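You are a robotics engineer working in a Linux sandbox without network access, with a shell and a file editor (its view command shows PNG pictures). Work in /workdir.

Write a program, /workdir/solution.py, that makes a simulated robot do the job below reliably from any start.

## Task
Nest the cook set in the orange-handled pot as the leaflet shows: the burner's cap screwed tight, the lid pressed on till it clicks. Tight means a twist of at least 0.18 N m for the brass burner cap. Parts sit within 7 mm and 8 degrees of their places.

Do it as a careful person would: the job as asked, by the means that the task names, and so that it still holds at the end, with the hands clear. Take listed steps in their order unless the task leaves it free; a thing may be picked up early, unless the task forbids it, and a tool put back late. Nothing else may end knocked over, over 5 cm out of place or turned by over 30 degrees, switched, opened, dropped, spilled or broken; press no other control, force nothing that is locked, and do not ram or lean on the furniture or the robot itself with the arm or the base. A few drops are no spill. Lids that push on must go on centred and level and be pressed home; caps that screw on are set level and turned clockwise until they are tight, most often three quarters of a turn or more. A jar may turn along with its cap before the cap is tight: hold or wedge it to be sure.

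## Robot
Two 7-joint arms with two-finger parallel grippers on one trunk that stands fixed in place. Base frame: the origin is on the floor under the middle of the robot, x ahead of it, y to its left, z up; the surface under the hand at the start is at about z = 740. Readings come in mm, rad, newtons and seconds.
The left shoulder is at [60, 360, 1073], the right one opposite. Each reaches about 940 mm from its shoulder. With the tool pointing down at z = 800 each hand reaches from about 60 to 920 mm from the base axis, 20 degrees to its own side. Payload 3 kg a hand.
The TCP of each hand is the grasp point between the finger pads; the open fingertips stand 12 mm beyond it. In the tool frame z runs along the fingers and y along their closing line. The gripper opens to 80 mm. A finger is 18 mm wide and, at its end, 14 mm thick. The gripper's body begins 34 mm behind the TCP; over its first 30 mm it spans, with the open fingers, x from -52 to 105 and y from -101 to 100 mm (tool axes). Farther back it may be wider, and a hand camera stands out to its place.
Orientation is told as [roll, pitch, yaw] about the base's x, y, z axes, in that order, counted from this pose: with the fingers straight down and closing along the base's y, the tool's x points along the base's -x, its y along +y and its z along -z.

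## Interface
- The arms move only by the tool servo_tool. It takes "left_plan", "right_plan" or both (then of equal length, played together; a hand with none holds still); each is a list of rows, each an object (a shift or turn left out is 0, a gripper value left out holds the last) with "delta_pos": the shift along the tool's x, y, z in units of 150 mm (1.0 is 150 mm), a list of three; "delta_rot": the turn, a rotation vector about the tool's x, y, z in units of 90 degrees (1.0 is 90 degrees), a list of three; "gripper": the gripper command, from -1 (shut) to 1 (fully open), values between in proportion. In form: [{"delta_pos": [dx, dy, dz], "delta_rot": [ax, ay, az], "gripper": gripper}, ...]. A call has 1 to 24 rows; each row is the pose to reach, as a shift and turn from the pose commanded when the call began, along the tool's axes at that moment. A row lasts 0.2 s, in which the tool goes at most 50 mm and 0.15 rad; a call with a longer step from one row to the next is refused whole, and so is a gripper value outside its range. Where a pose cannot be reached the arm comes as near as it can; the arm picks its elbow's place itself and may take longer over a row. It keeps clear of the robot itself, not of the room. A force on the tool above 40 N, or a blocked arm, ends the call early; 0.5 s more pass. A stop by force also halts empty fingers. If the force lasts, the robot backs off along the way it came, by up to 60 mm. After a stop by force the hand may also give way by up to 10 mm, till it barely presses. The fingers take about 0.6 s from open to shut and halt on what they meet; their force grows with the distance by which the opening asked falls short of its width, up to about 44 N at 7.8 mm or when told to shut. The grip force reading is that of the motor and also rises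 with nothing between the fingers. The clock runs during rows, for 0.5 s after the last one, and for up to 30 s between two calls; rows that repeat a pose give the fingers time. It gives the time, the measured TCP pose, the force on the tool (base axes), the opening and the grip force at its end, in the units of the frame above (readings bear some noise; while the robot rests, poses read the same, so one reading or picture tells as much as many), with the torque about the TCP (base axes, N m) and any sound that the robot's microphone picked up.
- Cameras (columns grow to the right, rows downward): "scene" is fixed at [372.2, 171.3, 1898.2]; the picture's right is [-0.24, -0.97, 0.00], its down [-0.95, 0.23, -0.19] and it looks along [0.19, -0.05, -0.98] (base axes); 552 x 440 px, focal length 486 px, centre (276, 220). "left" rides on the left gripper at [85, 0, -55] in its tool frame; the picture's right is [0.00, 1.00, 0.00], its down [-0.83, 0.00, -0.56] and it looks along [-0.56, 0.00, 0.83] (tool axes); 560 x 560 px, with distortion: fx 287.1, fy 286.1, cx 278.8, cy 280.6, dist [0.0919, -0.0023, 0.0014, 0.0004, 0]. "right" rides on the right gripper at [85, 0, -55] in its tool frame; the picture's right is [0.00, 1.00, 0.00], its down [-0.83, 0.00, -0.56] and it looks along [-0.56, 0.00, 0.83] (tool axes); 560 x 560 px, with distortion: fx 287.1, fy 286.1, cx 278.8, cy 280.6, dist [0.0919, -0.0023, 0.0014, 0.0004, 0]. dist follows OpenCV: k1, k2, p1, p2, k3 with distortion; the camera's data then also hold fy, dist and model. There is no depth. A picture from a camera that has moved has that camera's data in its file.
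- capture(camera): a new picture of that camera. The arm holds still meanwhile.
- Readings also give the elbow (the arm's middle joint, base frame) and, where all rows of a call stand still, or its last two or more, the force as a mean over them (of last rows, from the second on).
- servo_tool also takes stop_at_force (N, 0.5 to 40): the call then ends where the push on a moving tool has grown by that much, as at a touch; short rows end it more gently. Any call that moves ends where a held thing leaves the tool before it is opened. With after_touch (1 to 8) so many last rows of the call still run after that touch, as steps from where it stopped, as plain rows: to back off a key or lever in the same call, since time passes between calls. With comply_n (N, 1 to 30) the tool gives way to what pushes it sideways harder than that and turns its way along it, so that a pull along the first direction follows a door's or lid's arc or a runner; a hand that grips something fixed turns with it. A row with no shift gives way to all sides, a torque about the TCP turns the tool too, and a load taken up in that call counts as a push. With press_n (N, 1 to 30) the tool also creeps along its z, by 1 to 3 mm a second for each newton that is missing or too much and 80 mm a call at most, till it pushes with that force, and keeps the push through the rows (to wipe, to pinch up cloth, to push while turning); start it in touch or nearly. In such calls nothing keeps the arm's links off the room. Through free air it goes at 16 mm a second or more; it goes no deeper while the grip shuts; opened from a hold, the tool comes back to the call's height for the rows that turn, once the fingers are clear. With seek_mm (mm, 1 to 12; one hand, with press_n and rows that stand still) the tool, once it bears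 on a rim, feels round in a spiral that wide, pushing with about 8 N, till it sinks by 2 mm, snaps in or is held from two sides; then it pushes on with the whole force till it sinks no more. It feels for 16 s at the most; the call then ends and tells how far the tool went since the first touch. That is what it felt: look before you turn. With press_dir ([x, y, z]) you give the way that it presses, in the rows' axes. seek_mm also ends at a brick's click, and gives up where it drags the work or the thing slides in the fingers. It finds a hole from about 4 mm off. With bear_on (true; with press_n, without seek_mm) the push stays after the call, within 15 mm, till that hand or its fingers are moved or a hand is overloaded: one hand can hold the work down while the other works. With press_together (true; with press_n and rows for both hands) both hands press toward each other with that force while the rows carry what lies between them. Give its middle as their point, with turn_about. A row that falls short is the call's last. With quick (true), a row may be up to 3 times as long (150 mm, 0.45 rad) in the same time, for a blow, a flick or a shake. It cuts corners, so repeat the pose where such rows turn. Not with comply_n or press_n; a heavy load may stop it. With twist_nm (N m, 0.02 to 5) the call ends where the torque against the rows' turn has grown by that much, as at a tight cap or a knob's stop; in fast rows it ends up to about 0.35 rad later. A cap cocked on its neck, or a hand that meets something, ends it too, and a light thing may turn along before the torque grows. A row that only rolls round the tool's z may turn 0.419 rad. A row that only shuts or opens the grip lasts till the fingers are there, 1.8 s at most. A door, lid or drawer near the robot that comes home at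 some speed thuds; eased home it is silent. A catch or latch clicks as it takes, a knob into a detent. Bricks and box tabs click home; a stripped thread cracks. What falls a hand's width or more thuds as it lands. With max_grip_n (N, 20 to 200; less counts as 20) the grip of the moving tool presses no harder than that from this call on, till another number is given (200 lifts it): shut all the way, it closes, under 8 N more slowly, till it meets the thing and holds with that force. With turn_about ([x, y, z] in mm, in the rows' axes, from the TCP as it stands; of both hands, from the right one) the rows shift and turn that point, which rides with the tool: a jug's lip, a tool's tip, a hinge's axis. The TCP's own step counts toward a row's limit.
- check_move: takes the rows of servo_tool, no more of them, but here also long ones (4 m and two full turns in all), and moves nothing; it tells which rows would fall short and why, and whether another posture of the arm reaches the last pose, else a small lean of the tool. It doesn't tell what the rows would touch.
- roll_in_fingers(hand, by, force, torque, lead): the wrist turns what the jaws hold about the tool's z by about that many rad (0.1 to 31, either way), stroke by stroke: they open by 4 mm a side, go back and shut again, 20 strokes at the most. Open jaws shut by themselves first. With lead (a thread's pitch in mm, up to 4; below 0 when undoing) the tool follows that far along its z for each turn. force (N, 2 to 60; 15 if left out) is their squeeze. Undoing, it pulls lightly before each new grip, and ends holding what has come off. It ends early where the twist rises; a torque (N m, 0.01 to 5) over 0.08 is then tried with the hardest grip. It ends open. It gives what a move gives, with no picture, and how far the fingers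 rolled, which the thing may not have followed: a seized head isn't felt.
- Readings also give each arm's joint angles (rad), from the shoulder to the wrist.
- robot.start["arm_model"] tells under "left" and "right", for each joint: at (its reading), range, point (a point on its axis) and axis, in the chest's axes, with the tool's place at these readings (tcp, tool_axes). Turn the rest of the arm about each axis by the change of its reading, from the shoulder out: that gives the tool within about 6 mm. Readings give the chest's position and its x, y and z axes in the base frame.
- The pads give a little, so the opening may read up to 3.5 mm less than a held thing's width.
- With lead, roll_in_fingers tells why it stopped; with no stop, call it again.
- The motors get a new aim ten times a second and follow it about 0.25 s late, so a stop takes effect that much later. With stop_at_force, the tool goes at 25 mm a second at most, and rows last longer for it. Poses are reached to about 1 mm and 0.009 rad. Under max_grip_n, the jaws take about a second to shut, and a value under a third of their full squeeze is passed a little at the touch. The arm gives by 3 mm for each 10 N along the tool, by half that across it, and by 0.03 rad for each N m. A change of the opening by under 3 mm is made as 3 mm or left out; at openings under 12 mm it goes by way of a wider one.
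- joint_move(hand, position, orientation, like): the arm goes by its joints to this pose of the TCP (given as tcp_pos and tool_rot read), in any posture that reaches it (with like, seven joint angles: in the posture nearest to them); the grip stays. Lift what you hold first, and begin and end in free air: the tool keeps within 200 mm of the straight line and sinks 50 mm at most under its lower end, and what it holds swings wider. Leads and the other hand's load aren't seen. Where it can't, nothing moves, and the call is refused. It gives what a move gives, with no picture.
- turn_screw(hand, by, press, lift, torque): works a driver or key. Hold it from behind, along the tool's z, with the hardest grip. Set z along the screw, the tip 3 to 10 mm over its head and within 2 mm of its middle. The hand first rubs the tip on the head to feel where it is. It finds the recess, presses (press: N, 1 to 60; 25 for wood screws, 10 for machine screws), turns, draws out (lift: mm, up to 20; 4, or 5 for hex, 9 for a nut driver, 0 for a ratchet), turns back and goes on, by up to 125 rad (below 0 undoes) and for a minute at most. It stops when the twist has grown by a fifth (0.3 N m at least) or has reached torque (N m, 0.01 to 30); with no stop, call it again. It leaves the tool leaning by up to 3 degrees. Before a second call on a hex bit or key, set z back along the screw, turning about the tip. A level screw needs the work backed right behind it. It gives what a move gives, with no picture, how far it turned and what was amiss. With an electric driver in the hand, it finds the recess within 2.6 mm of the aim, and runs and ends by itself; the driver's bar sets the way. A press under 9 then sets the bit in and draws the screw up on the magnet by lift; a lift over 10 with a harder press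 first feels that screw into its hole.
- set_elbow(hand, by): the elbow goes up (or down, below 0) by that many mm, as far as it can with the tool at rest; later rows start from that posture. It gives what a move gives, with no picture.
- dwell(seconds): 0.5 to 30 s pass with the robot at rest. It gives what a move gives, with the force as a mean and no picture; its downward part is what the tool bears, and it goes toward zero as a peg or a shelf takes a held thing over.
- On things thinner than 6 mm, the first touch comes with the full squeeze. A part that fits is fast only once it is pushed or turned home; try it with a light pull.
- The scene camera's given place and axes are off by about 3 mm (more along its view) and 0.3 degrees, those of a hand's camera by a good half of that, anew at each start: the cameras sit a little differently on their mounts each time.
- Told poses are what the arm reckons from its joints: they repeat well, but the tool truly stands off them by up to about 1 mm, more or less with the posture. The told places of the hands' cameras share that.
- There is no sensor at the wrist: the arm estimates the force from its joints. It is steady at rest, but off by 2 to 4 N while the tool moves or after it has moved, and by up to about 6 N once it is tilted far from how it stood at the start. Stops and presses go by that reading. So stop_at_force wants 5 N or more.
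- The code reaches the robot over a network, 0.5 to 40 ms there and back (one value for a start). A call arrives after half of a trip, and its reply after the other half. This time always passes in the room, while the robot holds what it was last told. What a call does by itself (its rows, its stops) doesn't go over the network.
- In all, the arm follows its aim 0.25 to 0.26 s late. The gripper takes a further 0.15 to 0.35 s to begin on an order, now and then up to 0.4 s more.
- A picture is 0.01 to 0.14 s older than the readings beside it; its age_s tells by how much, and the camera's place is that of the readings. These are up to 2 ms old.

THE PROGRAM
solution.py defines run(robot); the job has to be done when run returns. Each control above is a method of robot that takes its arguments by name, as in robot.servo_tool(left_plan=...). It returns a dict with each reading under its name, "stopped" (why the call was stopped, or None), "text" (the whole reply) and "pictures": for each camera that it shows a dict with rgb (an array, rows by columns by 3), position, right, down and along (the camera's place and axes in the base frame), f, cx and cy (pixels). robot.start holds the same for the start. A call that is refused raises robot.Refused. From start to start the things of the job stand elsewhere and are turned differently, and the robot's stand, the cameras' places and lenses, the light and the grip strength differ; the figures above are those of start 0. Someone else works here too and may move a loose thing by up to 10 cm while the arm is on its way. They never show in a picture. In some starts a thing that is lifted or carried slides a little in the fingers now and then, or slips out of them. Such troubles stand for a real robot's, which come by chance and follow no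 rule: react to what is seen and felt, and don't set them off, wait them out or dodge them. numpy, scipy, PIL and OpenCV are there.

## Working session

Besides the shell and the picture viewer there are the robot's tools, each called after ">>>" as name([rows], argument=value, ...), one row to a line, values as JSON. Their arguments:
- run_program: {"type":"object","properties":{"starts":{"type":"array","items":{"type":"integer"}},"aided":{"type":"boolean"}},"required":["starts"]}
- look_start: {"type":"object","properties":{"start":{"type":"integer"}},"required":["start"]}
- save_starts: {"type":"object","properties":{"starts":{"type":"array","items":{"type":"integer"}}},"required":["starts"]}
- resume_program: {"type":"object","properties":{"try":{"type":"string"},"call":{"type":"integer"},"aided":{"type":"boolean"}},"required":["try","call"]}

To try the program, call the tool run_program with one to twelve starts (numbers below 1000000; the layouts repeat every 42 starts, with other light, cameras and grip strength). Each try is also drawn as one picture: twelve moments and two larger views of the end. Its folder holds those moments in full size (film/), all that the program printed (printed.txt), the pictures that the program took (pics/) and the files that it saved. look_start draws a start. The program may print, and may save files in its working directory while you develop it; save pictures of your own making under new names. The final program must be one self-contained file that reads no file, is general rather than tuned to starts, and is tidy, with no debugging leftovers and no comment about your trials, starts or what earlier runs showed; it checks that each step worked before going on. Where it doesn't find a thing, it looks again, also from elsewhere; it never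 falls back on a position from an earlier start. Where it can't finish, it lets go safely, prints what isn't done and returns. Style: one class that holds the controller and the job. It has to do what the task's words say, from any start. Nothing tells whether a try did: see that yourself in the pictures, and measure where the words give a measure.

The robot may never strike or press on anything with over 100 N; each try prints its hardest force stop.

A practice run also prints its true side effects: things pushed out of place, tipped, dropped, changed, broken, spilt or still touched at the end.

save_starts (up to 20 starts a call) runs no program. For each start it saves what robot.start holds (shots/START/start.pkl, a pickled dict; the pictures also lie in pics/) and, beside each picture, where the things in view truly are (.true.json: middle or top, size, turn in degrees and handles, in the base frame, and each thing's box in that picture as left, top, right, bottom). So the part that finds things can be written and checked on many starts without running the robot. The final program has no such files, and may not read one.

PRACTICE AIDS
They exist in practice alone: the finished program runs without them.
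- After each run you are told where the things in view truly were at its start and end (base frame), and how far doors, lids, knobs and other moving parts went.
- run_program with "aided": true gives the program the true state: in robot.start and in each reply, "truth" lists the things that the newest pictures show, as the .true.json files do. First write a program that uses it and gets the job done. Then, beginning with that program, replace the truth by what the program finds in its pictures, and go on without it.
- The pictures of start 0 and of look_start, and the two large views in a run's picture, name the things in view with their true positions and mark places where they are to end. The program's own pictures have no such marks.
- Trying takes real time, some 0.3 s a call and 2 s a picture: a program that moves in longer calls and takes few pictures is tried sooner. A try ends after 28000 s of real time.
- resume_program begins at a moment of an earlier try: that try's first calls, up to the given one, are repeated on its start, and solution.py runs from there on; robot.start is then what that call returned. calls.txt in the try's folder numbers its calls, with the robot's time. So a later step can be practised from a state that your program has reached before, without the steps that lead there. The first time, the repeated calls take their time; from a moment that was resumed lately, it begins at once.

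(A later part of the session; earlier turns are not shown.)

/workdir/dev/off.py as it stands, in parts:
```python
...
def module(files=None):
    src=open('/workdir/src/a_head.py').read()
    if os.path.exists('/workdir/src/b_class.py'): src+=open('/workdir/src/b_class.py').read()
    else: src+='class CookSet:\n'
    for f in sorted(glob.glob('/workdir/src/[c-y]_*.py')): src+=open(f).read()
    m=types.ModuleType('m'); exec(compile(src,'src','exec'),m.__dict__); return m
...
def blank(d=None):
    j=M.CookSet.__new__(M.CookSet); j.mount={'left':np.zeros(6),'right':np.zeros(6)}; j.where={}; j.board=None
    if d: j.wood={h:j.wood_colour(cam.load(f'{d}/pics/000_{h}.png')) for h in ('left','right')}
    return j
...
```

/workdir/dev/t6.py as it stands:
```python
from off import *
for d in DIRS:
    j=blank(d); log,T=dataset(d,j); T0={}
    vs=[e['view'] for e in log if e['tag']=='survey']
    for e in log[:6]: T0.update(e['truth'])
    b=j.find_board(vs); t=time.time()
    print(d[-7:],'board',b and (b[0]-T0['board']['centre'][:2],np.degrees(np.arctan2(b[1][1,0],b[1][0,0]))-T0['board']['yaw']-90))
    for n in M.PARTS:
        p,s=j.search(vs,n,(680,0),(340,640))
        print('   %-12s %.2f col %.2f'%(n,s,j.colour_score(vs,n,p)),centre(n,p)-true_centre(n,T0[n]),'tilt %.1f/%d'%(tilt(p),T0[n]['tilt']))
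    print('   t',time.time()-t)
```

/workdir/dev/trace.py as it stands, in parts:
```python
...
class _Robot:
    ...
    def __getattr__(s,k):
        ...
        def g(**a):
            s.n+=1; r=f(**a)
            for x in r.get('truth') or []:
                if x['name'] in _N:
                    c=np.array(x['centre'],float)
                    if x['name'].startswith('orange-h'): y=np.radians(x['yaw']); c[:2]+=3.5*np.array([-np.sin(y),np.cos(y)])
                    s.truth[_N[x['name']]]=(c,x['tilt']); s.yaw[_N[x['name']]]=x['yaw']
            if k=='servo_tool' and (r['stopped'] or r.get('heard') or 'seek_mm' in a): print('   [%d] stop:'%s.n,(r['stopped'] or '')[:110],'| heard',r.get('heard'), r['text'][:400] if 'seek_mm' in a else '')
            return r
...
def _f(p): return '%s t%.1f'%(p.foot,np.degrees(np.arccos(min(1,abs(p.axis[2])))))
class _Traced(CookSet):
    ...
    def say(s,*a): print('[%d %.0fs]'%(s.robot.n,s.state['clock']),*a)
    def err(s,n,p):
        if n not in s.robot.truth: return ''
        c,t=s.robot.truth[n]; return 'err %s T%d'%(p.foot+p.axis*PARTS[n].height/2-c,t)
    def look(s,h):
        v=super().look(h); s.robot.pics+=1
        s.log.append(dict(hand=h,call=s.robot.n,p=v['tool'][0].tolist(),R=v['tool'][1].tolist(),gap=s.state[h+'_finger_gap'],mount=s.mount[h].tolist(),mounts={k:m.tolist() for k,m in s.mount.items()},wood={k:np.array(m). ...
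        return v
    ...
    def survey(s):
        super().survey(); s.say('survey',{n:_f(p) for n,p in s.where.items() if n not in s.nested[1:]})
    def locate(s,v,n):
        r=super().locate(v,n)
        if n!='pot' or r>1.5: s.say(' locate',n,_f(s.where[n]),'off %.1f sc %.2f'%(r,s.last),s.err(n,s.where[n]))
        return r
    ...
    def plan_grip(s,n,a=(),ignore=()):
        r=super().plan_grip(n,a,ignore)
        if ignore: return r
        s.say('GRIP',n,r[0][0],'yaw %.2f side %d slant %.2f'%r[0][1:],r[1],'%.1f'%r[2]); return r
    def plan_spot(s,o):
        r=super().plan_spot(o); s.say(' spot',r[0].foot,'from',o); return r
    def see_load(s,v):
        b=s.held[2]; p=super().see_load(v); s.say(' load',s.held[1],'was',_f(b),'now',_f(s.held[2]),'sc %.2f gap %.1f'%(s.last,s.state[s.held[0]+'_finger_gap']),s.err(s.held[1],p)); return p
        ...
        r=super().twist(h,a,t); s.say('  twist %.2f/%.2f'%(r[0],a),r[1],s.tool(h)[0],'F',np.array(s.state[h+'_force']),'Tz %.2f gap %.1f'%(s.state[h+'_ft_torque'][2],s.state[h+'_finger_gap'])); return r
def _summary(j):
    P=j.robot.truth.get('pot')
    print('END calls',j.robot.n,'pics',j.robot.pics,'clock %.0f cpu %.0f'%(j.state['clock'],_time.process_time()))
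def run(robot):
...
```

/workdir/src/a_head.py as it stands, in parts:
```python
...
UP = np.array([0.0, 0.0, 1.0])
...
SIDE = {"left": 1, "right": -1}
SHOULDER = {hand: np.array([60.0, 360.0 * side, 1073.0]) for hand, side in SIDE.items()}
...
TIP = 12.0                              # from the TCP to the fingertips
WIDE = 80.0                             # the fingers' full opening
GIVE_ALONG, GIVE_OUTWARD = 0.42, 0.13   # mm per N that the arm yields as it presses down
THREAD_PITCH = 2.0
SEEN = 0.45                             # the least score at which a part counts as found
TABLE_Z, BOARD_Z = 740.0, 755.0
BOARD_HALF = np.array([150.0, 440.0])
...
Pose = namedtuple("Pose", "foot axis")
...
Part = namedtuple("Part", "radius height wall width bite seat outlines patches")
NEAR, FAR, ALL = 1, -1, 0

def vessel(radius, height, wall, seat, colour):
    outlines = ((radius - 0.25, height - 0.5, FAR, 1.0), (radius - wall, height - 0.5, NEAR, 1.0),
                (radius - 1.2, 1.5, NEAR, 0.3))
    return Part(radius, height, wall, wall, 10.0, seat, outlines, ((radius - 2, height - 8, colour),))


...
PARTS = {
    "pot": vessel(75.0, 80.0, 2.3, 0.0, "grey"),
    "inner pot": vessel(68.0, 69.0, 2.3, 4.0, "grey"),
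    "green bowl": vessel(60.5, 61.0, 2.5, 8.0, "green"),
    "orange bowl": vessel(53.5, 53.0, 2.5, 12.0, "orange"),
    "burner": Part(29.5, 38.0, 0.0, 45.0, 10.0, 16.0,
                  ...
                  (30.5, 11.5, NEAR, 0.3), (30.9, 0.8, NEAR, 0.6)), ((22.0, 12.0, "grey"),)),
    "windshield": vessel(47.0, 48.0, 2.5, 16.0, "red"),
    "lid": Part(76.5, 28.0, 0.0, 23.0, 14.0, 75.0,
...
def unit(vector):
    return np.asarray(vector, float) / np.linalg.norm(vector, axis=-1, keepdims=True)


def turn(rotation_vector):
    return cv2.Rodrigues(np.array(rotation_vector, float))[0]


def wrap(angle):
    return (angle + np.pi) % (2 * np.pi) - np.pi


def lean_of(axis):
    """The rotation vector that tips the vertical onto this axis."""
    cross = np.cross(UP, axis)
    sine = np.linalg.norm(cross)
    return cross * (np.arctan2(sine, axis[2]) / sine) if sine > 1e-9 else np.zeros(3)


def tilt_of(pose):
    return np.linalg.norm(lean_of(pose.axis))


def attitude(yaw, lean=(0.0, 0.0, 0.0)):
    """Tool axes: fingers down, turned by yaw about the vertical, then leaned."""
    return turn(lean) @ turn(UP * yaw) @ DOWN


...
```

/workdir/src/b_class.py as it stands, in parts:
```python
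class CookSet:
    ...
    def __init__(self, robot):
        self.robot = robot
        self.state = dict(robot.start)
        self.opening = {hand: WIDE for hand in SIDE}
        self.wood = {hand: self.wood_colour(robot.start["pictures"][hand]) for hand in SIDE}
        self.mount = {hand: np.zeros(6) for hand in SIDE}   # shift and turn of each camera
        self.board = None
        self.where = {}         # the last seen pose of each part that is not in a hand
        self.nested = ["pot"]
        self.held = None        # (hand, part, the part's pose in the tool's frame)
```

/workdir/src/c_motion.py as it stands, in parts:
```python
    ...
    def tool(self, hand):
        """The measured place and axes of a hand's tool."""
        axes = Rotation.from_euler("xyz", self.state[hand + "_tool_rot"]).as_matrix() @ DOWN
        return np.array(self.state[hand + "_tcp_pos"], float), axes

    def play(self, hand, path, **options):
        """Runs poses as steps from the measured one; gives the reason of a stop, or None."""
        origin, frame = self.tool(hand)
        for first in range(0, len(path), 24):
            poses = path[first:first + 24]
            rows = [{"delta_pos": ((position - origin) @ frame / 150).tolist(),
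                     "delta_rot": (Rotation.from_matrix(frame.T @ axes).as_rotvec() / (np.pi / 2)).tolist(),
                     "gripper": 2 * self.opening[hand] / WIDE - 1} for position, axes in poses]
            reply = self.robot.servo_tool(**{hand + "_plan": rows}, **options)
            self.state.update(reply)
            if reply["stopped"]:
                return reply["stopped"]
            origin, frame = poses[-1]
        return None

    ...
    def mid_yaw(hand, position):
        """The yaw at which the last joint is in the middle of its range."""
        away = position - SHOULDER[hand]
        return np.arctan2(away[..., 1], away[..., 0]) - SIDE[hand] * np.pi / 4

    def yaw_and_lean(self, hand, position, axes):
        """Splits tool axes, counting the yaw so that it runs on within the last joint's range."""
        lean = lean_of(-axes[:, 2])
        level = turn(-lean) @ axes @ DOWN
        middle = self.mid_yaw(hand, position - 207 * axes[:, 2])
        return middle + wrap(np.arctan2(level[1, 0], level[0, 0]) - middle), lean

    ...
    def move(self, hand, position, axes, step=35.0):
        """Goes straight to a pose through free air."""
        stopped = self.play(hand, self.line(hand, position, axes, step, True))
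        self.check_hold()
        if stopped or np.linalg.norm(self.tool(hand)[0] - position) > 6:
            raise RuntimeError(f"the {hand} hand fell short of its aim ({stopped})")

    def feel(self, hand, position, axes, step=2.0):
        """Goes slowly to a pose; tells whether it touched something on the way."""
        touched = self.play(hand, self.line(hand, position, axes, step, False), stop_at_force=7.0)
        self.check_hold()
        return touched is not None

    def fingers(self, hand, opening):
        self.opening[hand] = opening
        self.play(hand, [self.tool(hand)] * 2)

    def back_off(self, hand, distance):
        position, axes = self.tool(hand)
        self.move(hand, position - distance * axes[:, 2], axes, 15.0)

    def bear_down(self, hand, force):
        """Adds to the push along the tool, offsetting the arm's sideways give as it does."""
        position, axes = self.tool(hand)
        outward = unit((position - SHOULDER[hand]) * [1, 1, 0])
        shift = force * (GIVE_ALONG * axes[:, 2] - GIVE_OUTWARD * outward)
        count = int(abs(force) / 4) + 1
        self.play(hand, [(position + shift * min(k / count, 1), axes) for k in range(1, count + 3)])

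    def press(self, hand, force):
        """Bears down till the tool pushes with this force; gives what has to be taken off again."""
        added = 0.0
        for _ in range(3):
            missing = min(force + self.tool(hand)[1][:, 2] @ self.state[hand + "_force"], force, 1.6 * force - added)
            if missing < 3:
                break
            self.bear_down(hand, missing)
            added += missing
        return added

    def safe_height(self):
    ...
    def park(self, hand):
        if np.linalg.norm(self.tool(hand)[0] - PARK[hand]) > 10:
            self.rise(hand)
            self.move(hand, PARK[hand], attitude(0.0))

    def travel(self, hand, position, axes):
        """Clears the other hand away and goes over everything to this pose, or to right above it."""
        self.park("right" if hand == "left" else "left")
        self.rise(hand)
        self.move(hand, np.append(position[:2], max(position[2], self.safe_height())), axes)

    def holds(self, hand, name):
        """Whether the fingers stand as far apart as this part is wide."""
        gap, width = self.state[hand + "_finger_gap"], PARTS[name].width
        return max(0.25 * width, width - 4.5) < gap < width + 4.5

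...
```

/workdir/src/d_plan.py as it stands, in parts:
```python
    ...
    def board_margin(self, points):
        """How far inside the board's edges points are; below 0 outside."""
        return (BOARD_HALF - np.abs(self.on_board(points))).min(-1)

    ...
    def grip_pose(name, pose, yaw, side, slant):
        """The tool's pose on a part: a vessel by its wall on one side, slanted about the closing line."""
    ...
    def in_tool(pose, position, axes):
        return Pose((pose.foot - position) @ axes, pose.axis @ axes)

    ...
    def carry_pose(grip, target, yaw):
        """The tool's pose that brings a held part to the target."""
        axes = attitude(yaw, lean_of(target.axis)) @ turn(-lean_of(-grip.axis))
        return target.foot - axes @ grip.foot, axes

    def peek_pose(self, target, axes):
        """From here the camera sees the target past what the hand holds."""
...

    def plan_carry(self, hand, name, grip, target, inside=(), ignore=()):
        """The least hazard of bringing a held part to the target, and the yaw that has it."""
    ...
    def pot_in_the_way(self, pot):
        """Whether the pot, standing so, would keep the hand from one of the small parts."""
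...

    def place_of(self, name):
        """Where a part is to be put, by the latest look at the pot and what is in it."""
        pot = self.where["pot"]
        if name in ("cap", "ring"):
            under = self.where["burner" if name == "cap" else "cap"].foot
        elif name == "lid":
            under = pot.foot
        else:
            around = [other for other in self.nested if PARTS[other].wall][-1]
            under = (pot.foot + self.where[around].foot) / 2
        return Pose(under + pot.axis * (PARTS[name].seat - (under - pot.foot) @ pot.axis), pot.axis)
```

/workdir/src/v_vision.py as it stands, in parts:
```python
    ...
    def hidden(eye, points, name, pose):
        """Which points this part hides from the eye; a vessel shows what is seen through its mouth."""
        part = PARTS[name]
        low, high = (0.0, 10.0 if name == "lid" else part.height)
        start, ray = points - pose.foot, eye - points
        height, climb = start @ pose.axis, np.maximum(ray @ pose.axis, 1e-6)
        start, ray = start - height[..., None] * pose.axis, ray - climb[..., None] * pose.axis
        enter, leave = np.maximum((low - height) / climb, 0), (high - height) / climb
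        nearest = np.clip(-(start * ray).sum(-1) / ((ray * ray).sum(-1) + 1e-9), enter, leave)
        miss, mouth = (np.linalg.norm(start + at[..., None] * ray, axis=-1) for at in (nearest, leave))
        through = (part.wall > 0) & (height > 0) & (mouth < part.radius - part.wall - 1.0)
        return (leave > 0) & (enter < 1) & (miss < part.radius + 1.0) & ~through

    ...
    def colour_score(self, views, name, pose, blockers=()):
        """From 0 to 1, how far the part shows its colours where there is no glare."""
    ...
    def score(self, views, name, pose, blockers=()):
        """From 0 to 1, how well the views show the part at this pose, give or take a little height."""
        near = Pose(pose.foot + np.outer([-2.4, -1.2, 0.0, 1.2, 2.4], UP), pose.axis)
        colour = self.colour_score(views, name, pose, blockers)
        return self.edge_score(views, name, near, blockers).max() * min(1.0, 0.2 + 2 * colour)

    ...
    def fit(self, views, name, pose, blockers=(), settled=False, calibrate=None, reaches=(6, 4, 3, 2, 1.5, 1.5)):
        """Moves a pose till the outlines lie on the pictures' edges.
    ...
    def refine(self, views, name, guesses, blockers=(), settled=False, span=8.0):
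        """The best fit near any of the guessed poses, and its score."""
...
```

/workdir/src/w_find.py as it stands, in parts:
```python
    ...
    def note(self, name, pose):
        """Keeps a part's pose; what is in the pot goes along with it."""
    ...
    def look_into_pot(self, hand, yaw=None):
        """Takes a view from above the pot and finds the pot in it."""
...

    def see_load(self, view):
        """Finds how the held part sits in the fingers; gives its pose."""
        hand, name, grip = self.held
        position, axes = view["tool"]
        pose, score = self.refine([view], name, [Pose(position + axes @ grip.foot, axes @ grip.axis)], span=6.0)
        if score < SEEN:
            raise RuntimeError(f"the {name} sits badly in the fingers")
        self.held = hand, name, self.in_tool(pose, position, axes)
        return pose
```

```bash
cd /workdir && cp -r src /workdir/dev/src_ctx2 && python3 - <<'E'
def sub(p,*pairs):
    s=open(p).read()
    for a,b in pairs:
        assert s.count(a)==1,(p,a,s.count(a)); s=s.replace(a,b)
    open(p,'w').write(s)
sub('src/a_head.py',
('''THREAD_PITCH = 2.0
SEEN = 0.45                             # the least score at which a part counts as found
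''','''PITCH, THREAD = 2.0, 15.2               # the cap's lead per turn, and its turn till it is down
SEEN, STILL_THERE = 0.45, 0.33          # the least scores to find a part and to confirm one
'''),
('''def vessel(radius, height, wall, seat, colour):
    outlines = ((radius - 0.25, height - 0.5, FAR, 1.0), (radius - wall, height - 0.5, NEAR, 1.0),
                (radius - 1.2, 1.5, NEAR, 0.3))
    return Part(radius, height, wall, wall, 10.0, seat, outlines, ((radius - 2, height - 8, colour),))
''','''def vessel(radius, height, rim, seat, colour):
    """An open part whose rim is a round bead between two radii."""
    level = height - (rim[1] - rim[0]) / 2
    outlines = ((rim[1], level, ALL, 1.0), (rim[0], level, ALL, 0.8), (radius - 1.2, 1.5, NEAR, 0.3))
    return Part(radius, height, 3.5, 3.5, 10.0, seat, outlines, ((radius - 2, height - 8, colour),))
'''),
('vessel(75.0, 80.0, 2.3,','vessel(75.0, 80.0, (73.6, 75.3),'),
('vessel(68.0, 69.0, 2.3,','vessel(68.0, 69.0, (66.55, 68.65),'),
('vessel(60.5, 61.0, 2.5,','vessel(61.0, 61.0, (59.0, 61.7),'),
('vessel(53.5, 53.0, 2.5,','vessel(54.0, 53.0, (52.0, 54.7),'),
('vessel(47.0, 48.0, 2.5,','vessel(47.0, 48.0, (44.65, 47.05),'))
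sub('src/b_class.py',
('''        self.held = None ''','''        self.heard = []         # the sounds picked up so far
        self.held = None '''))
sub('src/c_motion.py',
('''            self.state.update(reply)
''','''            self.state.update(reply)
            self.heard.append(str(reply.get("heard")))
'''),
('''        """Bears down till the tool pushes with this force; gives what has to be taken off again."""
        added = 0.0
        for _ in range(3):
            missing = min(force + self.tool(hand)[1][:, 2] @ self.state[hand + "_force"], force, 1.6 * force - added)
            if missing < 3:
                break
            self.bear_down(hand, missing)
            added += missing
        return added
''','''        """Bears down, or eases off, till the tool pushes with about this force."""
        for _ in range(2 if force else 1):
            missing = force - self.push(hand)
            if abs(missing) > 2.5:
                self.bear_down(hand, missing)
'''),
('''    def bear_down(self''','''    def push(self, hand):
        """The force with which the tool pushes along the fingers."""
        return -self.tool(hand)[1][:, 2] @ self.state[hand + "_force"]

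    def bear_down(self'''),
('return max(0.25 * width, width - 4.5)','return max(0.2 * width, width - 4.5)'))
sub('src/v_vision.py',
('''        colour = self.colour_score(views, name, pose, blockers)
''','''        colour = 1.0 if name in self.nested[1:] else self.colour_score(views, name, pose, blockers)
'''),
('(mouth < part.radius - part.wall - 1.0)','(mouth < part.radius - part.wall)'))
s=open('src/d_plan.py').read()
s=s[:s.index('    def place_of')]+'''    def off_axis(self, name):
        """How far a part stands from the pot's axis, as a vector."""
        pot = self.where["pot"]
        return np.cross(pot.axis, np.cross(self.where[name].foot - pot.foot, pot.axis))

    def guide_of(self, name):
        """The part that this one has to go into or over."""
        innermost = [other for other in self.nested if PARTS[other].wall][-1]
        return {"cap": "burner", "ring": "cap", "lid": "pot"}.get(name, innermost)

    def place_of(self, name):
        """Where a part is to be put: centred on its guide, and toward the pot's axis as the play allows."""
        pot, offset = self.where["pot"], self.off_axis(self.guide_of(name))
        play = 0.8 if PARTS[name].wall else 2.5 if name == "burner" else 0.0
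        offset = offset * max(1 - play / (np.linalg.norm(offset) + 1e-6), 0.0)
        return Pose(pot.foot + offset + PARTS[name].seat * pot.axis, pot.axis)

'''
open('src/d_plan.py','w').write(s)
s=open('src/w_find.py').read()
s=s[:s.index('    def see_load')]+'''    def see_load(self, view):
        """Finds how the held part sits in the fingers; gives its pose, or None if that is not clear."""
        hand, name, grip = self.held
        position, axes = view["tool"]
        pose, score = self.refine([view], name, [Pose(position + axes @ grip.foot, axes @ grip.axis)], span=6.0)
        if score < SEEN:
            return None
        self.held = hand, name, self.in_tool(pose, position, axes)
        return pose

    def confirm(self, view, names, blockers=()):
        """Finds the pot, or parts nested in it, close to where they were."""
        for name in names:
            pose, score = self.refine([view], name, [self.where[name]], blockers, settled=True, span=6.0)
            if score < STILL_THERE:
                raise RuntimeError(f"the {name} is not where it was")
            self.note(name, pose)

    def seated(self, hand, name):
        """Looks whether a part lies level in its place."""
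        view = self.look_into_pot(hand)
        pose, score = self.refine([view], name, [self.place_of(name)], settled=True, span=10.0)
        free = self.fit([view], name, pose)
        rise = (free.foot - pose.foot + PARTS[name].height * (free.axis - pose.axis)) @ pose.axis
        if score < SEEN or abs(rise) > 5 or free.axis @ pose.axis < np.cos(0.12):
            return False
        self.where[name] = pose
        return True

'''
open('src/w_find.py','w').write(s)
E
cat > src/x_job.py <<'E'
    # ------------------------------------------------------------------ handling

    def grasp(self, hand, name, position, axes, clearance):
        """Comes down the last stretch and shuts the fingers; tells whether they hold the part."""
        part = PARTS[name]
        self.opening[hand] = min(part.width + clearance, WIDE)
        self.move(hand, position - (part.bite + 14) * axes[:, 2], axes, 15.0)
        if self.feel(hand, position, axes, 3.0):
            return False
        self.fingers(hand, 0.0)
        if self.holds(hand, name):
            return True
        self.loosen(hand)
        return False

    def loosen(self, hand):
        self.fingers(hand, np.clip(self.state[hand + "_finger_gap"] + 6.5, 13.0, WIDE))

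    def pick(self, name):
        """Takes a part and lifts it; tells whether it can go straight to its place."""
        avoid = []
        for _ in range(5):
            (hand, *grip), direct, _ = self.plan_grip(name, avoid)
            position, axes = self.grip_pose(name, self.where[name], *grip)
            self.opening[hand] = WIDE
            self.travel(hand, position - 110 * axes[:, 2], axes)
            views = [self.look(hand)]
            if self.locate(views, name) > 20:
                continue
            position, axes = self.grip_pose(name, self.where[name], *grip)
            self.move(hand, position - 60 * axes[:, 2], axes)
            views.append(self.look(hand))
            if self.score(views[1:], name, self.where[name]) < 0.2:
                self.locate(views[1:], name)
                continue
            self.locate(views, name)
            position, axes = self.grip_pose(name, self.where[name], *grip)
            in_pot = name != "pot" and np.linalg.norm((position - self.where["pot"].foot)[:2]) < 30
            if self.grasp(hand, name, position, axes, 8.0 if in_pot else 22.0):
                self.held = hand, name, self.in_tool(self.where.pop(name), *self.tool(hand))
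                self.rise(hand)
                return direct
            avoid.append(position + 30 * axes[:, 0])
            self.back_off(hand, 50.0)
        raise RuntimeError(f"the {name} could not be gripped")

    def release(self, pose):
        """Lets go of the held part, which is then about at this pose, and draws the hand back."""
        hand, name, _ = self.held
        self.held, self.where[name] = None, pose
        self.loosen(hand)
        self.back_off(hand, 40.0)

    def set_down(self):
        """Puts the held part on the nearest good spot outside the pot."""
        hand, name, _ = self.held
        self.rise(hand)
        self.see_load(self.look(hand))
        position, axes = self.tool(hand)
        spot, yaw = self.plan_spot(position + axes @ self.held[2].foot)
        position, axes = self.carry_pose(self.held[2], spot, yaw)
        self.travel(hand, position, axes)
        if self.feel(hand, position + 15 * UP, axes, 5.0):
            raise RuntimeError(f"something is in the way of the {name}")
        self.feel(hand, position - 8 * UP, axes)
        self.release(spot)

    def aim(self, name):
        """Carries the held part near its place and checks both in one picture; gives the tool's pose there."""
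        hand, target = self.held[0], self.place_of(name)
        yaw = self.plan_carry(hand, name, self.held[2], target, PARTS)[1]
        self.travel(hand, *self.peek_pose(target, self.carry_pose(self.held[2], target, yaw)[1]))
        view = self.look(hand)
        load = self.see_load(view)
        if load is None:
            raise RuntimeError(f"the {name} sits badly in the fingers")
        self.confirm(view, dict.fromkeys(["pot", self.guide_of(name)]), [(name, load)])
        return self.carry_pose(self.held[2], self.place_of(name), yaw)

    def lower_vessel(self, hand, name, position, axes):
        """Lowers a vessel till the outer finger is just over the rims round it."""
        pot = self.where["pot"]
        rim = max(PARTS[other].seat + PARTS[other].height for other in self.nested
                  if PARTS[other].wall and PARTS[other].radius < PARTS[name].radius + 24)
        tips = (position + TIP * axes[:, 2] - pot.foot) @ pot.axis - 10 * abs(axes[:, 0] @ pot.axis)
        position = position + pot.axis * max(rim + 1.5 - tips, 0.0)
        self.feel(hand, position, axes, 3.0)
        if (self.tool(hand)[0] - position) @ pot.axis > 5:
            raise RuntimeError(f"the {name} caught on a rim")

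    def lower_solid(self, hand, name, position, axes):
        """Lowers a part till it bears on its seat, feeling round for the seat if it stops short."""
        axis, slack = self.where["pot"].axis, 3.0 if name in ("cap", "lid") else 5.0
        if not self.feel(hand, position + 16 * axis, axes, 5.0):
            self.feel(hand, position - 7 * axis, axes, 1.5)
        if slack < (self.tool(hand)[0] - position) @ axis < 14:
            self.play(hand, [self.tool(hand)] * 4, press_n=8.0, seek_mm=3.0)
        if (self.tool(hand)[0] - position) @ axis > slack:
            raise RuntimeError(f"the {name} did not go down onto its seat")

    def press_lid(self, hand):
        """Presses harder and harder till the lid is heard to snap home."""
        self.heard.clear()
        for force in (15.0, 22.0, 27.0, 32.0):
            self.press(hand, force)
            clicked = any("snap" in sound or "click" in sound for sound in self.heard)
            if clicked and force > 20:
                break
        self.press(hand, 0.0)
        if not clicked:
            raise RuntimeError("the lid did not click")

    def put_in(self, name):
        hand = self.held[0]
        position, axes = self.aim(name)
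        self.travel(hand, position, axes)
        if PARTS[name].wall:
            self.lower_vessel(hand, name, position, axes)
        else:
            self.lower_solid(hand, name, position, axes)
        if name == "lid":
            self.press_lid(hand)
        self.release(self.place_of(name))

    def nudge(self, hand, name):
        """Pushes a nested vessel back to the pot's axis, with the shut fingers inside its rim."""
        part, pose, offset = PARTS[name], self.where[name], self.off_axis(name)
        way, middle = -unit(offset), self.mid_yaw(hand, pose.foot)
        yaw = middle + wrap(2 * (np.arctan2(way[1], way[0]) - np.pi / 2 - middle)) / 2
        axes = attitude(yaw, lean_of(pose.axis))
        depth = min([6.0] + [part.height - 1.2 - PARTS[other].height - (self.where[other].foot - pose.foot) @ pose.axis
                             for other in self.nested[self.nested.index(name) + 1:]])
        touch = np.sqrt((part.radius - part.wall) ** 2 - 9 ** 2) - 14
        start = pose.foot + (part.height - depth + TIP) * pose.axis + (touch - 5) * way
        self.opening[hand] = 0.0
        self.travel(hand, start, axes)
        self.move(hand, start + 20 * pose.axis, axes)
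        if not self.feel(hand, start, axes, 4.0):
            self.feel(hand, start + 5 * way - offset, axes, 1.5)
            self.move(hand, start, axes)
        self.rise(hand)

    def grasp_in_pot(self, hand, name, yaw):
        position, axes = self.grip_pose(name, self.where[name], yaw, 1, 0.0)
        if np.linalg.norm(self.tool(hand)[0] - position) > 45:
            self.travel(hand, position, axes)
        if not self.grasp(hand, name, position, axes, 6.5):
            raise RuntimeError(f"the fingers did not get round the {name}")

    def slide(self, hand, name):
        """Moves the burner back to the pot's axis, holding it by its topmost part."""
        offset = self.off_axis(name)
        self.grasp_in_pot(hand, name, self.yaw_and_lean(hand, *self.tool(hand))[0])
        position, axes = self.tool(hand)
        self.move(hand, position - offset - 1.5 * axes[:, 2], axes, 1.5)
        self.move(hand, position - offset, axes)
        self.loosen(hand)
        self.back_off(hand, 30.0)

    def twist(self, hand, angle, lead, **options):
        """Turns the cap clockwise; gives how far the hand sank and whether the twist stopped it."""
        position, axes = self.tool(hand)
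        turns = np.linspace(0, angle, int(angle / 0.145) + 2)[1:]
        stopped = self.play(hand, [(position + axes[:, 2] * lead * by / (2 * np.pi), axes @ turn(UP * by))
                                   for by in turns], **options)
        return (self.tool(hand)[0] - position) @ axes[:, 2], stopped is not None

    def screw_stroke(self, hand, sunk, force):
        """Takes a fresh hold of the cap with the wrist wound back, and presses so that the burner stays."""
        pot = self.where["pot"]
        height = PARTS["cap"].seat - min(sunk, THREAD * PITCH / (2 * np.pi))
        self.where["cap"] = Pose(pot.foot + self.off_axis("cap") + height * pot.axis, pot.axis)
        self.grasp_in_pot(hand, "cap", self.mid_yaw(hand, pot.foot) + 2.55)
        self.press(hand, force)

    def end_stroke(self, hand):
        """Eases off and lets go of the cap, which is then where the fingers were."""
        self.press(hand, 0.0)
        (position, axes), cap = self.tool(hand), self.where["cap"]
        self.where["cap"] = Pose(position + ((cap.foot - position) @ cap.axis) * cap.axis, cap.axis)
        self.loosen(hand)
        self.back_off(hand, 22.0)

    # ------------------------------------------------------------------- the job

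    def hand_at_pot(self):
        """The hand that is over the pot already, else the one that reaches it best."""
        pot = self.where["pot"].foot
        return min(SIDE, key=lambda hand: np.linalg.norm(pot - SHOULDER[hand])
                   - 300 * (np.linalg.norm((pot - self.tool(hand)[0])[:2]) < 100))

    def ready_pot(self):
        """Sees to it that the pot stands flat and firm, in reach of both arms."""
        for attempt in range(3):
            self.look_into_pot(self.hand_at_pot())
            pot = self.where["pot"]
            reach = max(np.linalg.norm((pot.foot - shoulder)[:2]) for shoulder in SHOULDER.values())
            firm = tilt_of(pot) < 0.01 and not -80 < self.board_margin(pot.foot) < 17
            if firm and reach < 785 and (attempt or not self.pot_in_the_way(pot)):
                return
            self.pick("pot")
            self.set_down()
        raise RuntimeError("the pot does not stand firm")

    def nest(self, name):
        for _ in range(2):
            if self.pick(name):
                break
            self.set_down()
        else:
            raise RuntimeError(f"the {name} cannot be brought into reach")
        self.put_in(name)
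        if not self.seated(self.hand_at_pot(), name):
            raise RuntimeError(f"the {name} does not sit in its place")
        self.nested.append(name)

    def true_up(self):
        """Measures what shows of the nest, and centres what has drifted while it can still be reached."""
        hand = self.hand_at_pot()
        shown = [name for name in self.nested[1:] if PARTS[name].wall]
        shown += [name for name in self.nested if not PARTS[name].wall][-1:]
        for attempt in range(6):
            self.confirm(self.look_into_pot(hand), shown)
            strays = [name for name in shown if np.linalg.norm(self.off_axis(name)) > (
                3.5 if PARTS[name].radius > 60 else 7.0 if "windshield" in shown else 2.0)]
            if not strays or attempt == 5:
                return
            if PARTS[strays[0]].wall:
                self.nudge(hand, strays[0])
            else:
                self.slide(hand, strays[0])

    def run_cap_down(self):
        """Turns the cap under a light push till it has sunk along its thread and sinks no more."""
        hand, sunk, turned = self.hand_at_pot(), 0.0, 0.0
        for _ in range(7):
            self.screw_stroke(hand, sunk, 9.0)
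            for angle in (1.7, 1.7, 1.7):
                sink = self.twist(hand, angle, PITCH)[0]
                sunk, turned = sunk + sink, turned + angle
                down = turned > THREAD and sink < 0.3
                if down:
                    break
            self.end_stroke(hand)
            if down:
                break
        if not down or sunk < 3.5:
            raise RuntimeError("the cap does not run down its thread")

    def tighten_cap(self):
        """Twists the cap, pressing hard, till it resists with more than the 0.18 N m that is asked."""
        hand = self.hand_at_pot()
        for _ in range(3):
            self.screw_stroke(hand, np.inf, 20.0)
            resisted = self.twist(hand, 1.8, 0.0, twist_nm=0.21)[1]
            if resisted:
                self.press(hand, 20.0)
                self.twist(hand, 0.7, 0.0)
            self.end_stroke(hand)
            if resisted:
                return
        raise RuntimeError("the cap does not get tight")

    def persist(self, step, *arguments):
        """Does a step, putting things in order and looking round anew after each mishap."""
        for attempt in range(5):
            try:
                if attempt:
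                    self.let_go()
                    self.survey()
                return step(*arguments)
            except (RuntimeError, self.robot.Refused) as error:
                trouble = error
                print("Trouble:", trouble)
        raise RuntimeError(trouble)

    def let_go(self):
        if self.held:
            self.set_down()
        for hand in SIDE:
            self.rise(hand)
            self.opening[hand] = WIDE

    def work(self):
        try:
            self.survey()
            self.persist(self.ready_pot)
            for hand in SIDE:
                self.persist(self.calibrate, hand)
            self.fill()
            print("The cook set is nested, the cap tight and the lid home.")
        except (RuntimeError, self.robot.Refused) as trouble:
            print(f"Not done: {', '.join(name for name in PARTS if name not in self.nested)} ({trouble})")
        self.let_go()
        for hand in SIDE:
            self.park(hand)

    def fill(self):
        for name in list(PARTS)[len(self.nested):]:
            self.persist(self.nest, name)
            if name == "cap":
                self.persist(self.run_cap_down)
                self.persist(self.tighten_cap)
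            if name != "lid":
                self.persist(self.true_up)
E
python3 - <<'E'
s=open('/workdir/dev/trace.py').read()
a=s.index('    def see_load'); b=s.index('def _summary')
s=s[:a]+'''    def rel(s):
        T=s.robot.truth
        if 'pot' not in T: return ''
        P=T['pot'][0]
        return 'TRUE '+' '.join('%s(%.0f,%.0f%s)'%(n[:3],*(T[n][0]-P)[:2],'' if T[n][1]<2 else ' t%d'%T[n][1]) for n in list(PARTS)[1:] if n in T and np.linalg.norm((T[n][0]-P)[:2])<50)
    def see_load(s,v):
        b=s.held[2]; p=super().see_load(v); s.say(' load',s.held[1],'was',_f(b),'now',_f(s.held[2]),'sc %.2f gap %.1f'%(s.last,s.state[s.held[0]+'_finger_gap']),p and s.err(s.held[1],p)); return p
    def confirm(s,v,ns,b=()):
        o=[]
        for n in ns:
            super().confirm(v,[n],b); o.append('%s(%.1f,%.1f|%.2f)'%(n[:3],*s.off_axis(n)[:2],s.last))
        s.say(' nest',*o,'' if b else s.rel())
    def aim(s,n):
        r=super().aim(n); s.aimed=r[0]; return r
    def release(s,p):
        h=s.held[0]; s.say(' release over aim',s.tool(h)[0]-getattr(s,'aimed',0),'F',np.array(s.state[h+'_force']),'gap',s.state[h+'_finger_gap'],'grip',s.state[h+'_gripper_force']); super().release(p)
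    def seated(s,h,n):
        r=super().seated(h,n); s.say('SEAT',n,r,'sc %.2f'%s.last,r and s.err(n,s.where[n])); return r
    def nudge(s,h,n):
        s.say(' NUDGE',n); super().nudge(h,n)
    def slide(s,h,n):
        s.say(' SLIDE',n); super().slide(h,n)
    def press(s,h,f):
        a=s.tool(h)[0]; super().press(h,f)
        if f>10: s.say('  press',f,a,'->',s.tool(h)[0]-a,'F',np.array(s.state[h+'_force']))
    def twist(s,h,a,l,**k):
        r=super().twist(h,a,l,**k); s.say('  twist %.1f sink %.1f'%(a,r[0]),r[1],s.tool(h)[0],'F',np.array(s.state[h+'_force'])); return r
    def run_cap_down(s):
        Y=s.robot.yaw; s.rel0=Y.get('cap',0)-Y.get('burner',0); super().run_cap_down()
    def true_up(s):
        super().true_up(); Y=s.robot.yaw
        if s.nested[-1]=='cap' and Y: s.say('CAPTURN',720+(s.rel0-Y['cap']+Y['burner'])%360)
'''+s[b:]
s=s.replace("if k=='servo_tool' and (r['stopped'] or r.get('heard') or 'seek_mm' in a): print('   [%d] stop:'%s.n,(r['stopped'] or '')[:110],'| heard',r.get('heard'), r['text'][:400] if 'seek_mm' in a else '')",
"if k=='servo_tool' and ((r['stopped'] and 'as much as was asked' not in r['stopped']) or r.get('heard') or 'seek_mm' in a): print('   [%d] stop:'%s.n,(r['stopped'] or '')[:140],'| heard',r.get('heard'), 'SEEK' if 'seek_mm' in a else '')")
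s=s.replace("    print('END calls'","    print(j.rel()); print('END calls'")
open('/workdir/dev/trace.py','w').write(s)
E
cd /workdir
sed -i 's/j.where={}; j.board=None/j.where={}; j.board=None; j.nested=["pot"]/' dev/off.py; dev/build.sh trace; time python3 dev/t6.py 2>&1 | tail -12
```

```text
1173 solution.py
   t 7.298829793930054
_start8 board (array([-4.,  3.]), np.float64(0.0))
   pot          0.72 col 0.86 [-1.72 -0.41  0.53] tilt 2.7/0
   inner pot    0.77 col 0.94 [-2.61  0.35  0.34] tilt 0.5/0
   green bowl   0.87 col 1.00 [-0.19  3.36 -3.07] tilt 13.6/14
   orange bowl  0.88 col 1.00 [-2.5   0.54 -0.64] tilt 1.2/0
   burner       0.89 col 1.00 [-2.7  -0.64 -0.27] tilt 1.0/0
   cap          0.89 col 1.00 [-2.75  1.16  0.4 ] tilt 2.0/0
   ring         0.76 col 1.00 [-1.92 -0.62 -0.52] tilt 0.9/0
   windshield   0.89 col 0.87 [-3.57 -0.25  0.75] tilt 15.6/15
   lid          0.79 col 1.00 [-1.56  3.92 -5.54] tilt 0.3/0
   t 7.259888410568237
real	1m23.431s
user	1m23.180s
sys	0m1.719s
```

```bash
cd /workdir && python3 dev/t6.py 2>&1 | awk '/col/{n=$1; s=($2~/^[0-9]/)?$2:$3; a[n]=a[n]" "s} END{for(k in a)print k,a[k]}'
```

```text
orange  0.84 0.91 0.88 0.89 0.89 0.89 0.91 0.88
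inner  0.82 0.75 0.76 0.73 0.81 0.83 0.77 0.77
cap  0.88 0.88 0.86 0.86 0.81 0.86 0.89 0.89
lid  0.78 0.81 0.85 0.87 0.86 0.84 0.81 0.79
ring  0.83 0.79 0.81 0.81 0.76 0.82 0.83 0.76
windshield  0.83 0.85 0.89 0.89 0.87 0.91 0.87 0.89
pot  0.83 0.79 0.77 0.79 0.82 0.82 0.86 0.72
burner  0.85 0.87 0.79 0.85 0.90 0.83 0.88 0.89
green  0.88 0.87 0.84 0.87 0.86 0.85 0.89 0.87
```

>>> run_program(starts=[32,10], aided=true)

```text
start 32: the program ran to its end; ended at 758 s after 417 calls; force stops 0; side effects: none; picture: runs/022_start32/film.png
truly, at the start (base frame, mm): orange-handled pot middle [635.0, -10.0, 795.0], turned -90.0 degrees; bright inner pot middle [573.0, 189.0, 790.0], turned -23.0 degrees; green camp bowl middle [553.0, -182.0, 786.0], turned -74.0 degrees; orange camp bowl middle [703.0, 364.0, 782.0], turned 149.0 degrees; brass spirit burner middle [786.0, 29.0, 774.0], turned 161.0 degrees; black simmer ring middle [783.0, 158.0, 761.0], turned 160.0 degrees; red windshield middle [550.0, 367.0, 779.0], turned 78.0 degrees; brass burner cap middle [734.0, -217.0, 761.0], turned 44.0 degrees; cook set lid middle [785.0, -388.0, 769.0], turned 167.0 degrees; cook set board middle [668.0, -10.0, 747.0], turned -90.0 degrees
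truly, at the end (base frame, mm): orange-handled pot middle [636.0, -7.0, 795.0], turned -95.0 degrees; bright inner pot middle [639.0, -8.0, 793.0], turned -36.0 degrees; green camp bowl middle [639.0, -9.0, 793.0], turned -75.0 degrees; orange camp bowl middle [638.0, -9.0, 793.0], turned 105.0 degrees; brass spirit burner middle [638.0, -8.0, 790.0], turned 36.0 degrees; black simmer ring middle [637.0, -8.0, 809.0], turned 122.0 degrees; red windshield middle [638.0, -7.0, 795.0], turned 48.0 degrees; brass burner cap middle [638.0, -8.0, 807.0], turned 50.0 degrees; cook set lid middle [640.0, -7.0, 843.0], turned 170.0 degrees; green hiking shorts middle [529.0, -692.0, 773.0], its own corners (two of the hem, then the upper outer ends) [[482.0, -682.0, 741.0], [487.0, -799.0, 741.0], [596.0, -814.0, 745.0], [622.0, -665.0, 743.0]], the middle of its top edge [551.0, -769.0, 741.0], 19% lying open
55. ] t0.0 off 0.3 sc 0.73 err [ 0.2 -0.4  0. ] T0
[347 642s]  locate ring [783.2 157.6 755. ] t0.0 off 0.0 sc 0.75 err [ 0.2 -0.4  0. ] T0
[353 653s]  load ring was [-0.7  0.1 15.3] t0.1 now [-0.3 -0.4 14.8] t0.4 sc 0.81 gap 60.7 err [ 0.2 -0.8  0.8] T0
[353 653s]  nest pot(0.0,0.0|0.77) cap(0.1,-1.6|0.82) 
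[356 660s]  release over aim [-0.1 -0.8  0.9] F [-2.1 -1.   1.1] gap 60.7 grip 39.8
[361 665s] SEAT ring True sc 0.91 err [ 0.4 -0.8  0. ] T0
[363 666s]  nest inn(0.7,-0.6|0.94) gre(0.7,-2.1|0.94) ora(0.6,-1.7|0.93) rin(0.5,-2.7|0.91) TRUE inn(-0,-1) gre(-0,-2) ora(-0,-2) bur(-0,-3) cap(-0,-3) rin(-0,-3)
[363 666s]  SLIDE ring
[374 680s]  nest inn(0.8,-0.5|0.95) gre(0.7,-2.0|0.94) ora(-0.1,-1.7|0.93) rin(-1.4,-0.2|0.90) TRUE inn(-0,-1) gre(-0,-2) ora(-0,-2) bur(-1,-1) cap(-1,-1) rin(-2,-1)
[374 680s] GRIP windshield left yaw -0.85 side -1 slant 0.00 True 0.3
[376 684s]  locate windshield [550.6 366.1 755. ] t0.0 off 0.7 sc 0.86 err [ 0.6 -0.9  0. ] T0
[378 686s]  locate windshield [550.5 366.1 755. ] t0.0 off 0.1 sc 0.88 err [ 0.5 -0.9  0. ] T0
[384 698s]  load windshield was [-0.1 45.9 50. ] t0.2 now [-1.6 45.3 49.7] t0.4 sc 0.79 gap 2.2 err [ 0.7 -1.2  0.1] T0
[384 698s]  nest pot(0.0,0.0|0.83) ora(-0.1,-1.3|0.94) 
[387 705s]  release over aim [-0.   0.5 20.7] F [-1.6  0.2 -0.6] gap 2.2 grip 40.3
[391 709s] SEAT windshield True sc 0.91 err [ 0.1 -1.7  0. ] T0
[393 710s]  nest inn(0.7,-0.6|0.93) gre(0.7,-2.0|0.95) ora(-0.1,-1.7|0.95) win(-0.6,-0.4|0.91) rin(-1.3,-0.2|0.91) TRUE inn(-0,-1) gre(-0,-2) ora(-0,-2) bur(-1,-1) cap(-1,-1) rin(-2,-1) win(-1,0)
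[393 710s] GRIP lid right yaw 0.67 side 1 slant 0.00 True 0.4
[396 720s]  locate lid [ 784.6 -388.8  755. ] t0.0 off 0.4 sc 0.87 err [-0.4 -0.8  0. ] T0
[398 721s]  locate lid [ 784.5 -388.8  755. ] t0.0 off 0.1 sc 0.89 err [-0.5 -0.8  0. ] T0
[404 734s]  load lid was [-0.5 -0.1 26.2] t0.2 now [ 0.5 -0.9 25.9] t1.2 sc 0.78 gap 22.9 err [-1.2 -2.4  0.2] T0
[404 734s]  nest pot(0.0,0.0|0.51) 
[409 743s]   press 15.0 [639.3  -7.7 856.2] -> [-0.7 -0.4  0. ] F [ 3.2 -0.2 13.5]
   [410] stop:  | heard snap 
[411 746s]   press 22.0 [638.6  -8.1 856.2] -> [ 0.   0.1 -1.2] F [ 3.1 -0.5 21.1]
[412 748s]  release over aim [ 0.2 -0.2 -0.9] F [-0.7 -2.4  5.1] gap 22.9 grip 39.8
[416 753s] SEAT lid True sc 0.86 err [-1.1 -1.1  1. ] T0
The cook set is nested, the cap tight and the lid home.
TRUE inn(-0,-1) gre(-0,-2) ora(-1,-2) bur(-1,-1) cap(-1,-1) rin(-2,-1) win(-1,0) lid(1,0)
END calls 417 pics 79 clock 758 cpu 33

start 10: the program ran to its end; ended at 750 s after 407 calls; force stops 0; side effects: none; picture: runs/022_start10/film.png
truly, at the start (base frame, mm): orange-handled pot middle [579.0, 10.0, 791.0], turned 160.0 degrees; bright inner pot middle [658.0, 204.0, 790.0], turned 102.0 degrees; green camp bowl middle [712.0, -183.0, 786.0], turned -175.0 degrees; orange camp bowl middle [916.0, 345.0, 782.0], turned -173.0 degrees; brass spirit burner middle [747.0, -1.0, 774.0], turned 47.0 degrees; black simmer ring middle [844.0, 151.0, 761.0], turned -150.0 degrees; red windshield middle [618.0, 427.0, 774.0], turned 25.0 degrees; brass burner cap middle [846.0, 3.0, 761.0], turned 5.0 degrees; cook set lid middle [701.0, -382.0, 769.0], turned 10.0 degrees
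truly, at the end (base frame, mm): orange-handled pot middle [520.0, 44.0, 780.0], turned 155.0 degrees; bright inner pot middle [517.0, 39.0, 778.0], turned 84.0 degrees; green camp bowl middle [517.0, 41.0, 778.0], turned -160.0 degrees; orange camp bowl middle [517.0, 42.0, 778.0], turned 137.0 degrees; brass spirit burner middle [518.0, 41.0, 775.0], turned -19.0 degrees; black simmer ring middle [518.0, 40.0, 794.0], turned -170.0 degrees; red windshield middle [519.0, 39.0, 780.0], turned -22.0 degrees; brass burner cap middle [518.0, 41.0, 792.0], turned 75.0 degrees; cook set lid middle [519.0, 41.0, 828.0], turned 23.0 degrees
 was [-0.2  0.6 15.3] t0.4 now [-0.1 -0.3 14.5] t0.8 sc 0.78 gap 61.0 err [-0.5  1.4  0.3] T0
[335 632s]  nest pot(0.0,0.0|0.79) cap(-0.7,0.7|0.83) 
[338 640s]  release over aim [ 0.7 -0.7  0.6] F [-1.5  1.  -1. ] gap 61.0 grip 25.8
[343 645s] SEAT ring True sc 0.91 err [0.6 1.3 0. ] T0
[345 646s]  nest inn(-0.8,-1.6|0.94) gre(-5.9,4.1|0.86) ora(-0.2,0.9|0.94) rin(0.3,-0.4|0.91) TRUE inn(-1,-2) gre(-1,0) ora(0,1) bur(0,0) cap(0,0) rin(0,-1)
[345 646s]  NUDGE green bowl
[353 658s]  nest inn(-1.1,-1.5|0.95) gre(-1.4,0.2|0.95) ora(-2.1,2.6|0.94) rin(-1.1,1.1|0.90) TRUE inn(-1,-2) gre(-1,0) ora(-2,3) bur(-1,2) cap(-1,2) rin(-1,1)
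[353 658s]  NUDGE orange bowl
[361 668s]  nest inn(-1.0,-1.5|0.93) gre(-1.4,0.3|0.94) ora(-1.5,1.3|0.94) rin(-0.4,-0.3|0.89) TRUE inn(-1,-2) gre(-1,0) ora(-1,1) bur(-1,0) cap(-1,0) rin(-1,-1)
[361 668s] GRIP windshield left yaw -0.60 side -1 slant 0.00 True 0.3
[363 674s]  locate windshield [622.4 426.7 750.1] t11.8 off 2.8 sc 0.90 err [-0.2  1.5 -0.4] T14
[365 675s]  locate windshield [623.5 426.3 750.9] t13.1 off 1.4 sc 0.90 err [0.5 1.4 0.3] T14
[371 686s]  load windshield was [-0.2 45.6 49.9] t0.1 now [ 1.9 43.  47.6] t1.1 sc 0.80 gap 2.2 err [-1.6  2.3  1.9] T1
[371 686s]  nest pot(0.0,0.0|0.90) ora(-0.9,1.0|0.92) 
[374 695s]  release over aim [-0.2 -0.8 23.7] F [-0.7  1.4 -1.9] gap 2.2 grip 25.9
[379 700s] SEAT windshield True sc 0.90 err [0.8 0.1 0. ] T0
[381 701s]  nest inn(-0.7,-1.8|0.94) gre(-0.9,-0.2|0.94) ora(-0.4,0.1|0.95) win(1.6,-2.7|0.90) rin(0.2,-1.2|0.92) TRUE inn(-1,-2) gre(-1,0) ora(-1,0) bur(0,0) cap(0,0) rin(0,-1) win(1,-2)
[381 701s] GRIP lid right yaw 0.67 side 1 slant 0.00 True 0.4
[384 710s]  locate lid [ 702.3 -382.1  755. ] t0.0 off 2.7 sc 0.87 err [ 1.3 -0.1  0. ] T0
[386 711s]  locate lid [ 702.4 -381.9  755. ] t0.0 off 0.2 sc 0.87 err [1.4 0.1 0. ] T0
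[392 724s]  load lid was [-0.1  0.1 25.4] t0.5 now [ 0.8 -0.2 26.6] t1.3 sc 0.71 gap 23.0 err [-0.3 -0.2 -1.5] T0
[392 724s]  nest pot(0.0,0.0|0.72) 
[398 734s]   press 15.0 [519.8  42.3 841.1] -> [-0.6 -0.1 -0.8] F [-0.5 -0.5 13.1]
   [399] stop:  | heard snap 
[400 737s]   press 22.0 [519.2  42.2 840.3] -> [-0.1 -0.5 -1. ] F [ 2.   0.7 20.7]
[401 739s]  release over aim [-0.6 -0.3 -2.2] F [ 0.7 -1.2  5.2] gap 23.0 grip 26.5
[406 745s] SEAT lid True sc 0.88 err [0.3 0.2 1. ] T0
The cook set is nested, the cap tight and the lid home.
TRUE inn(-2,-2) gre(-2,0) ora(-2,1) bur(-1,0) cap(-1,0) rin(-1,-1) win(0,-2) lid(0,0)
END calls 407 pics 75 clock 750 cpu 27
```

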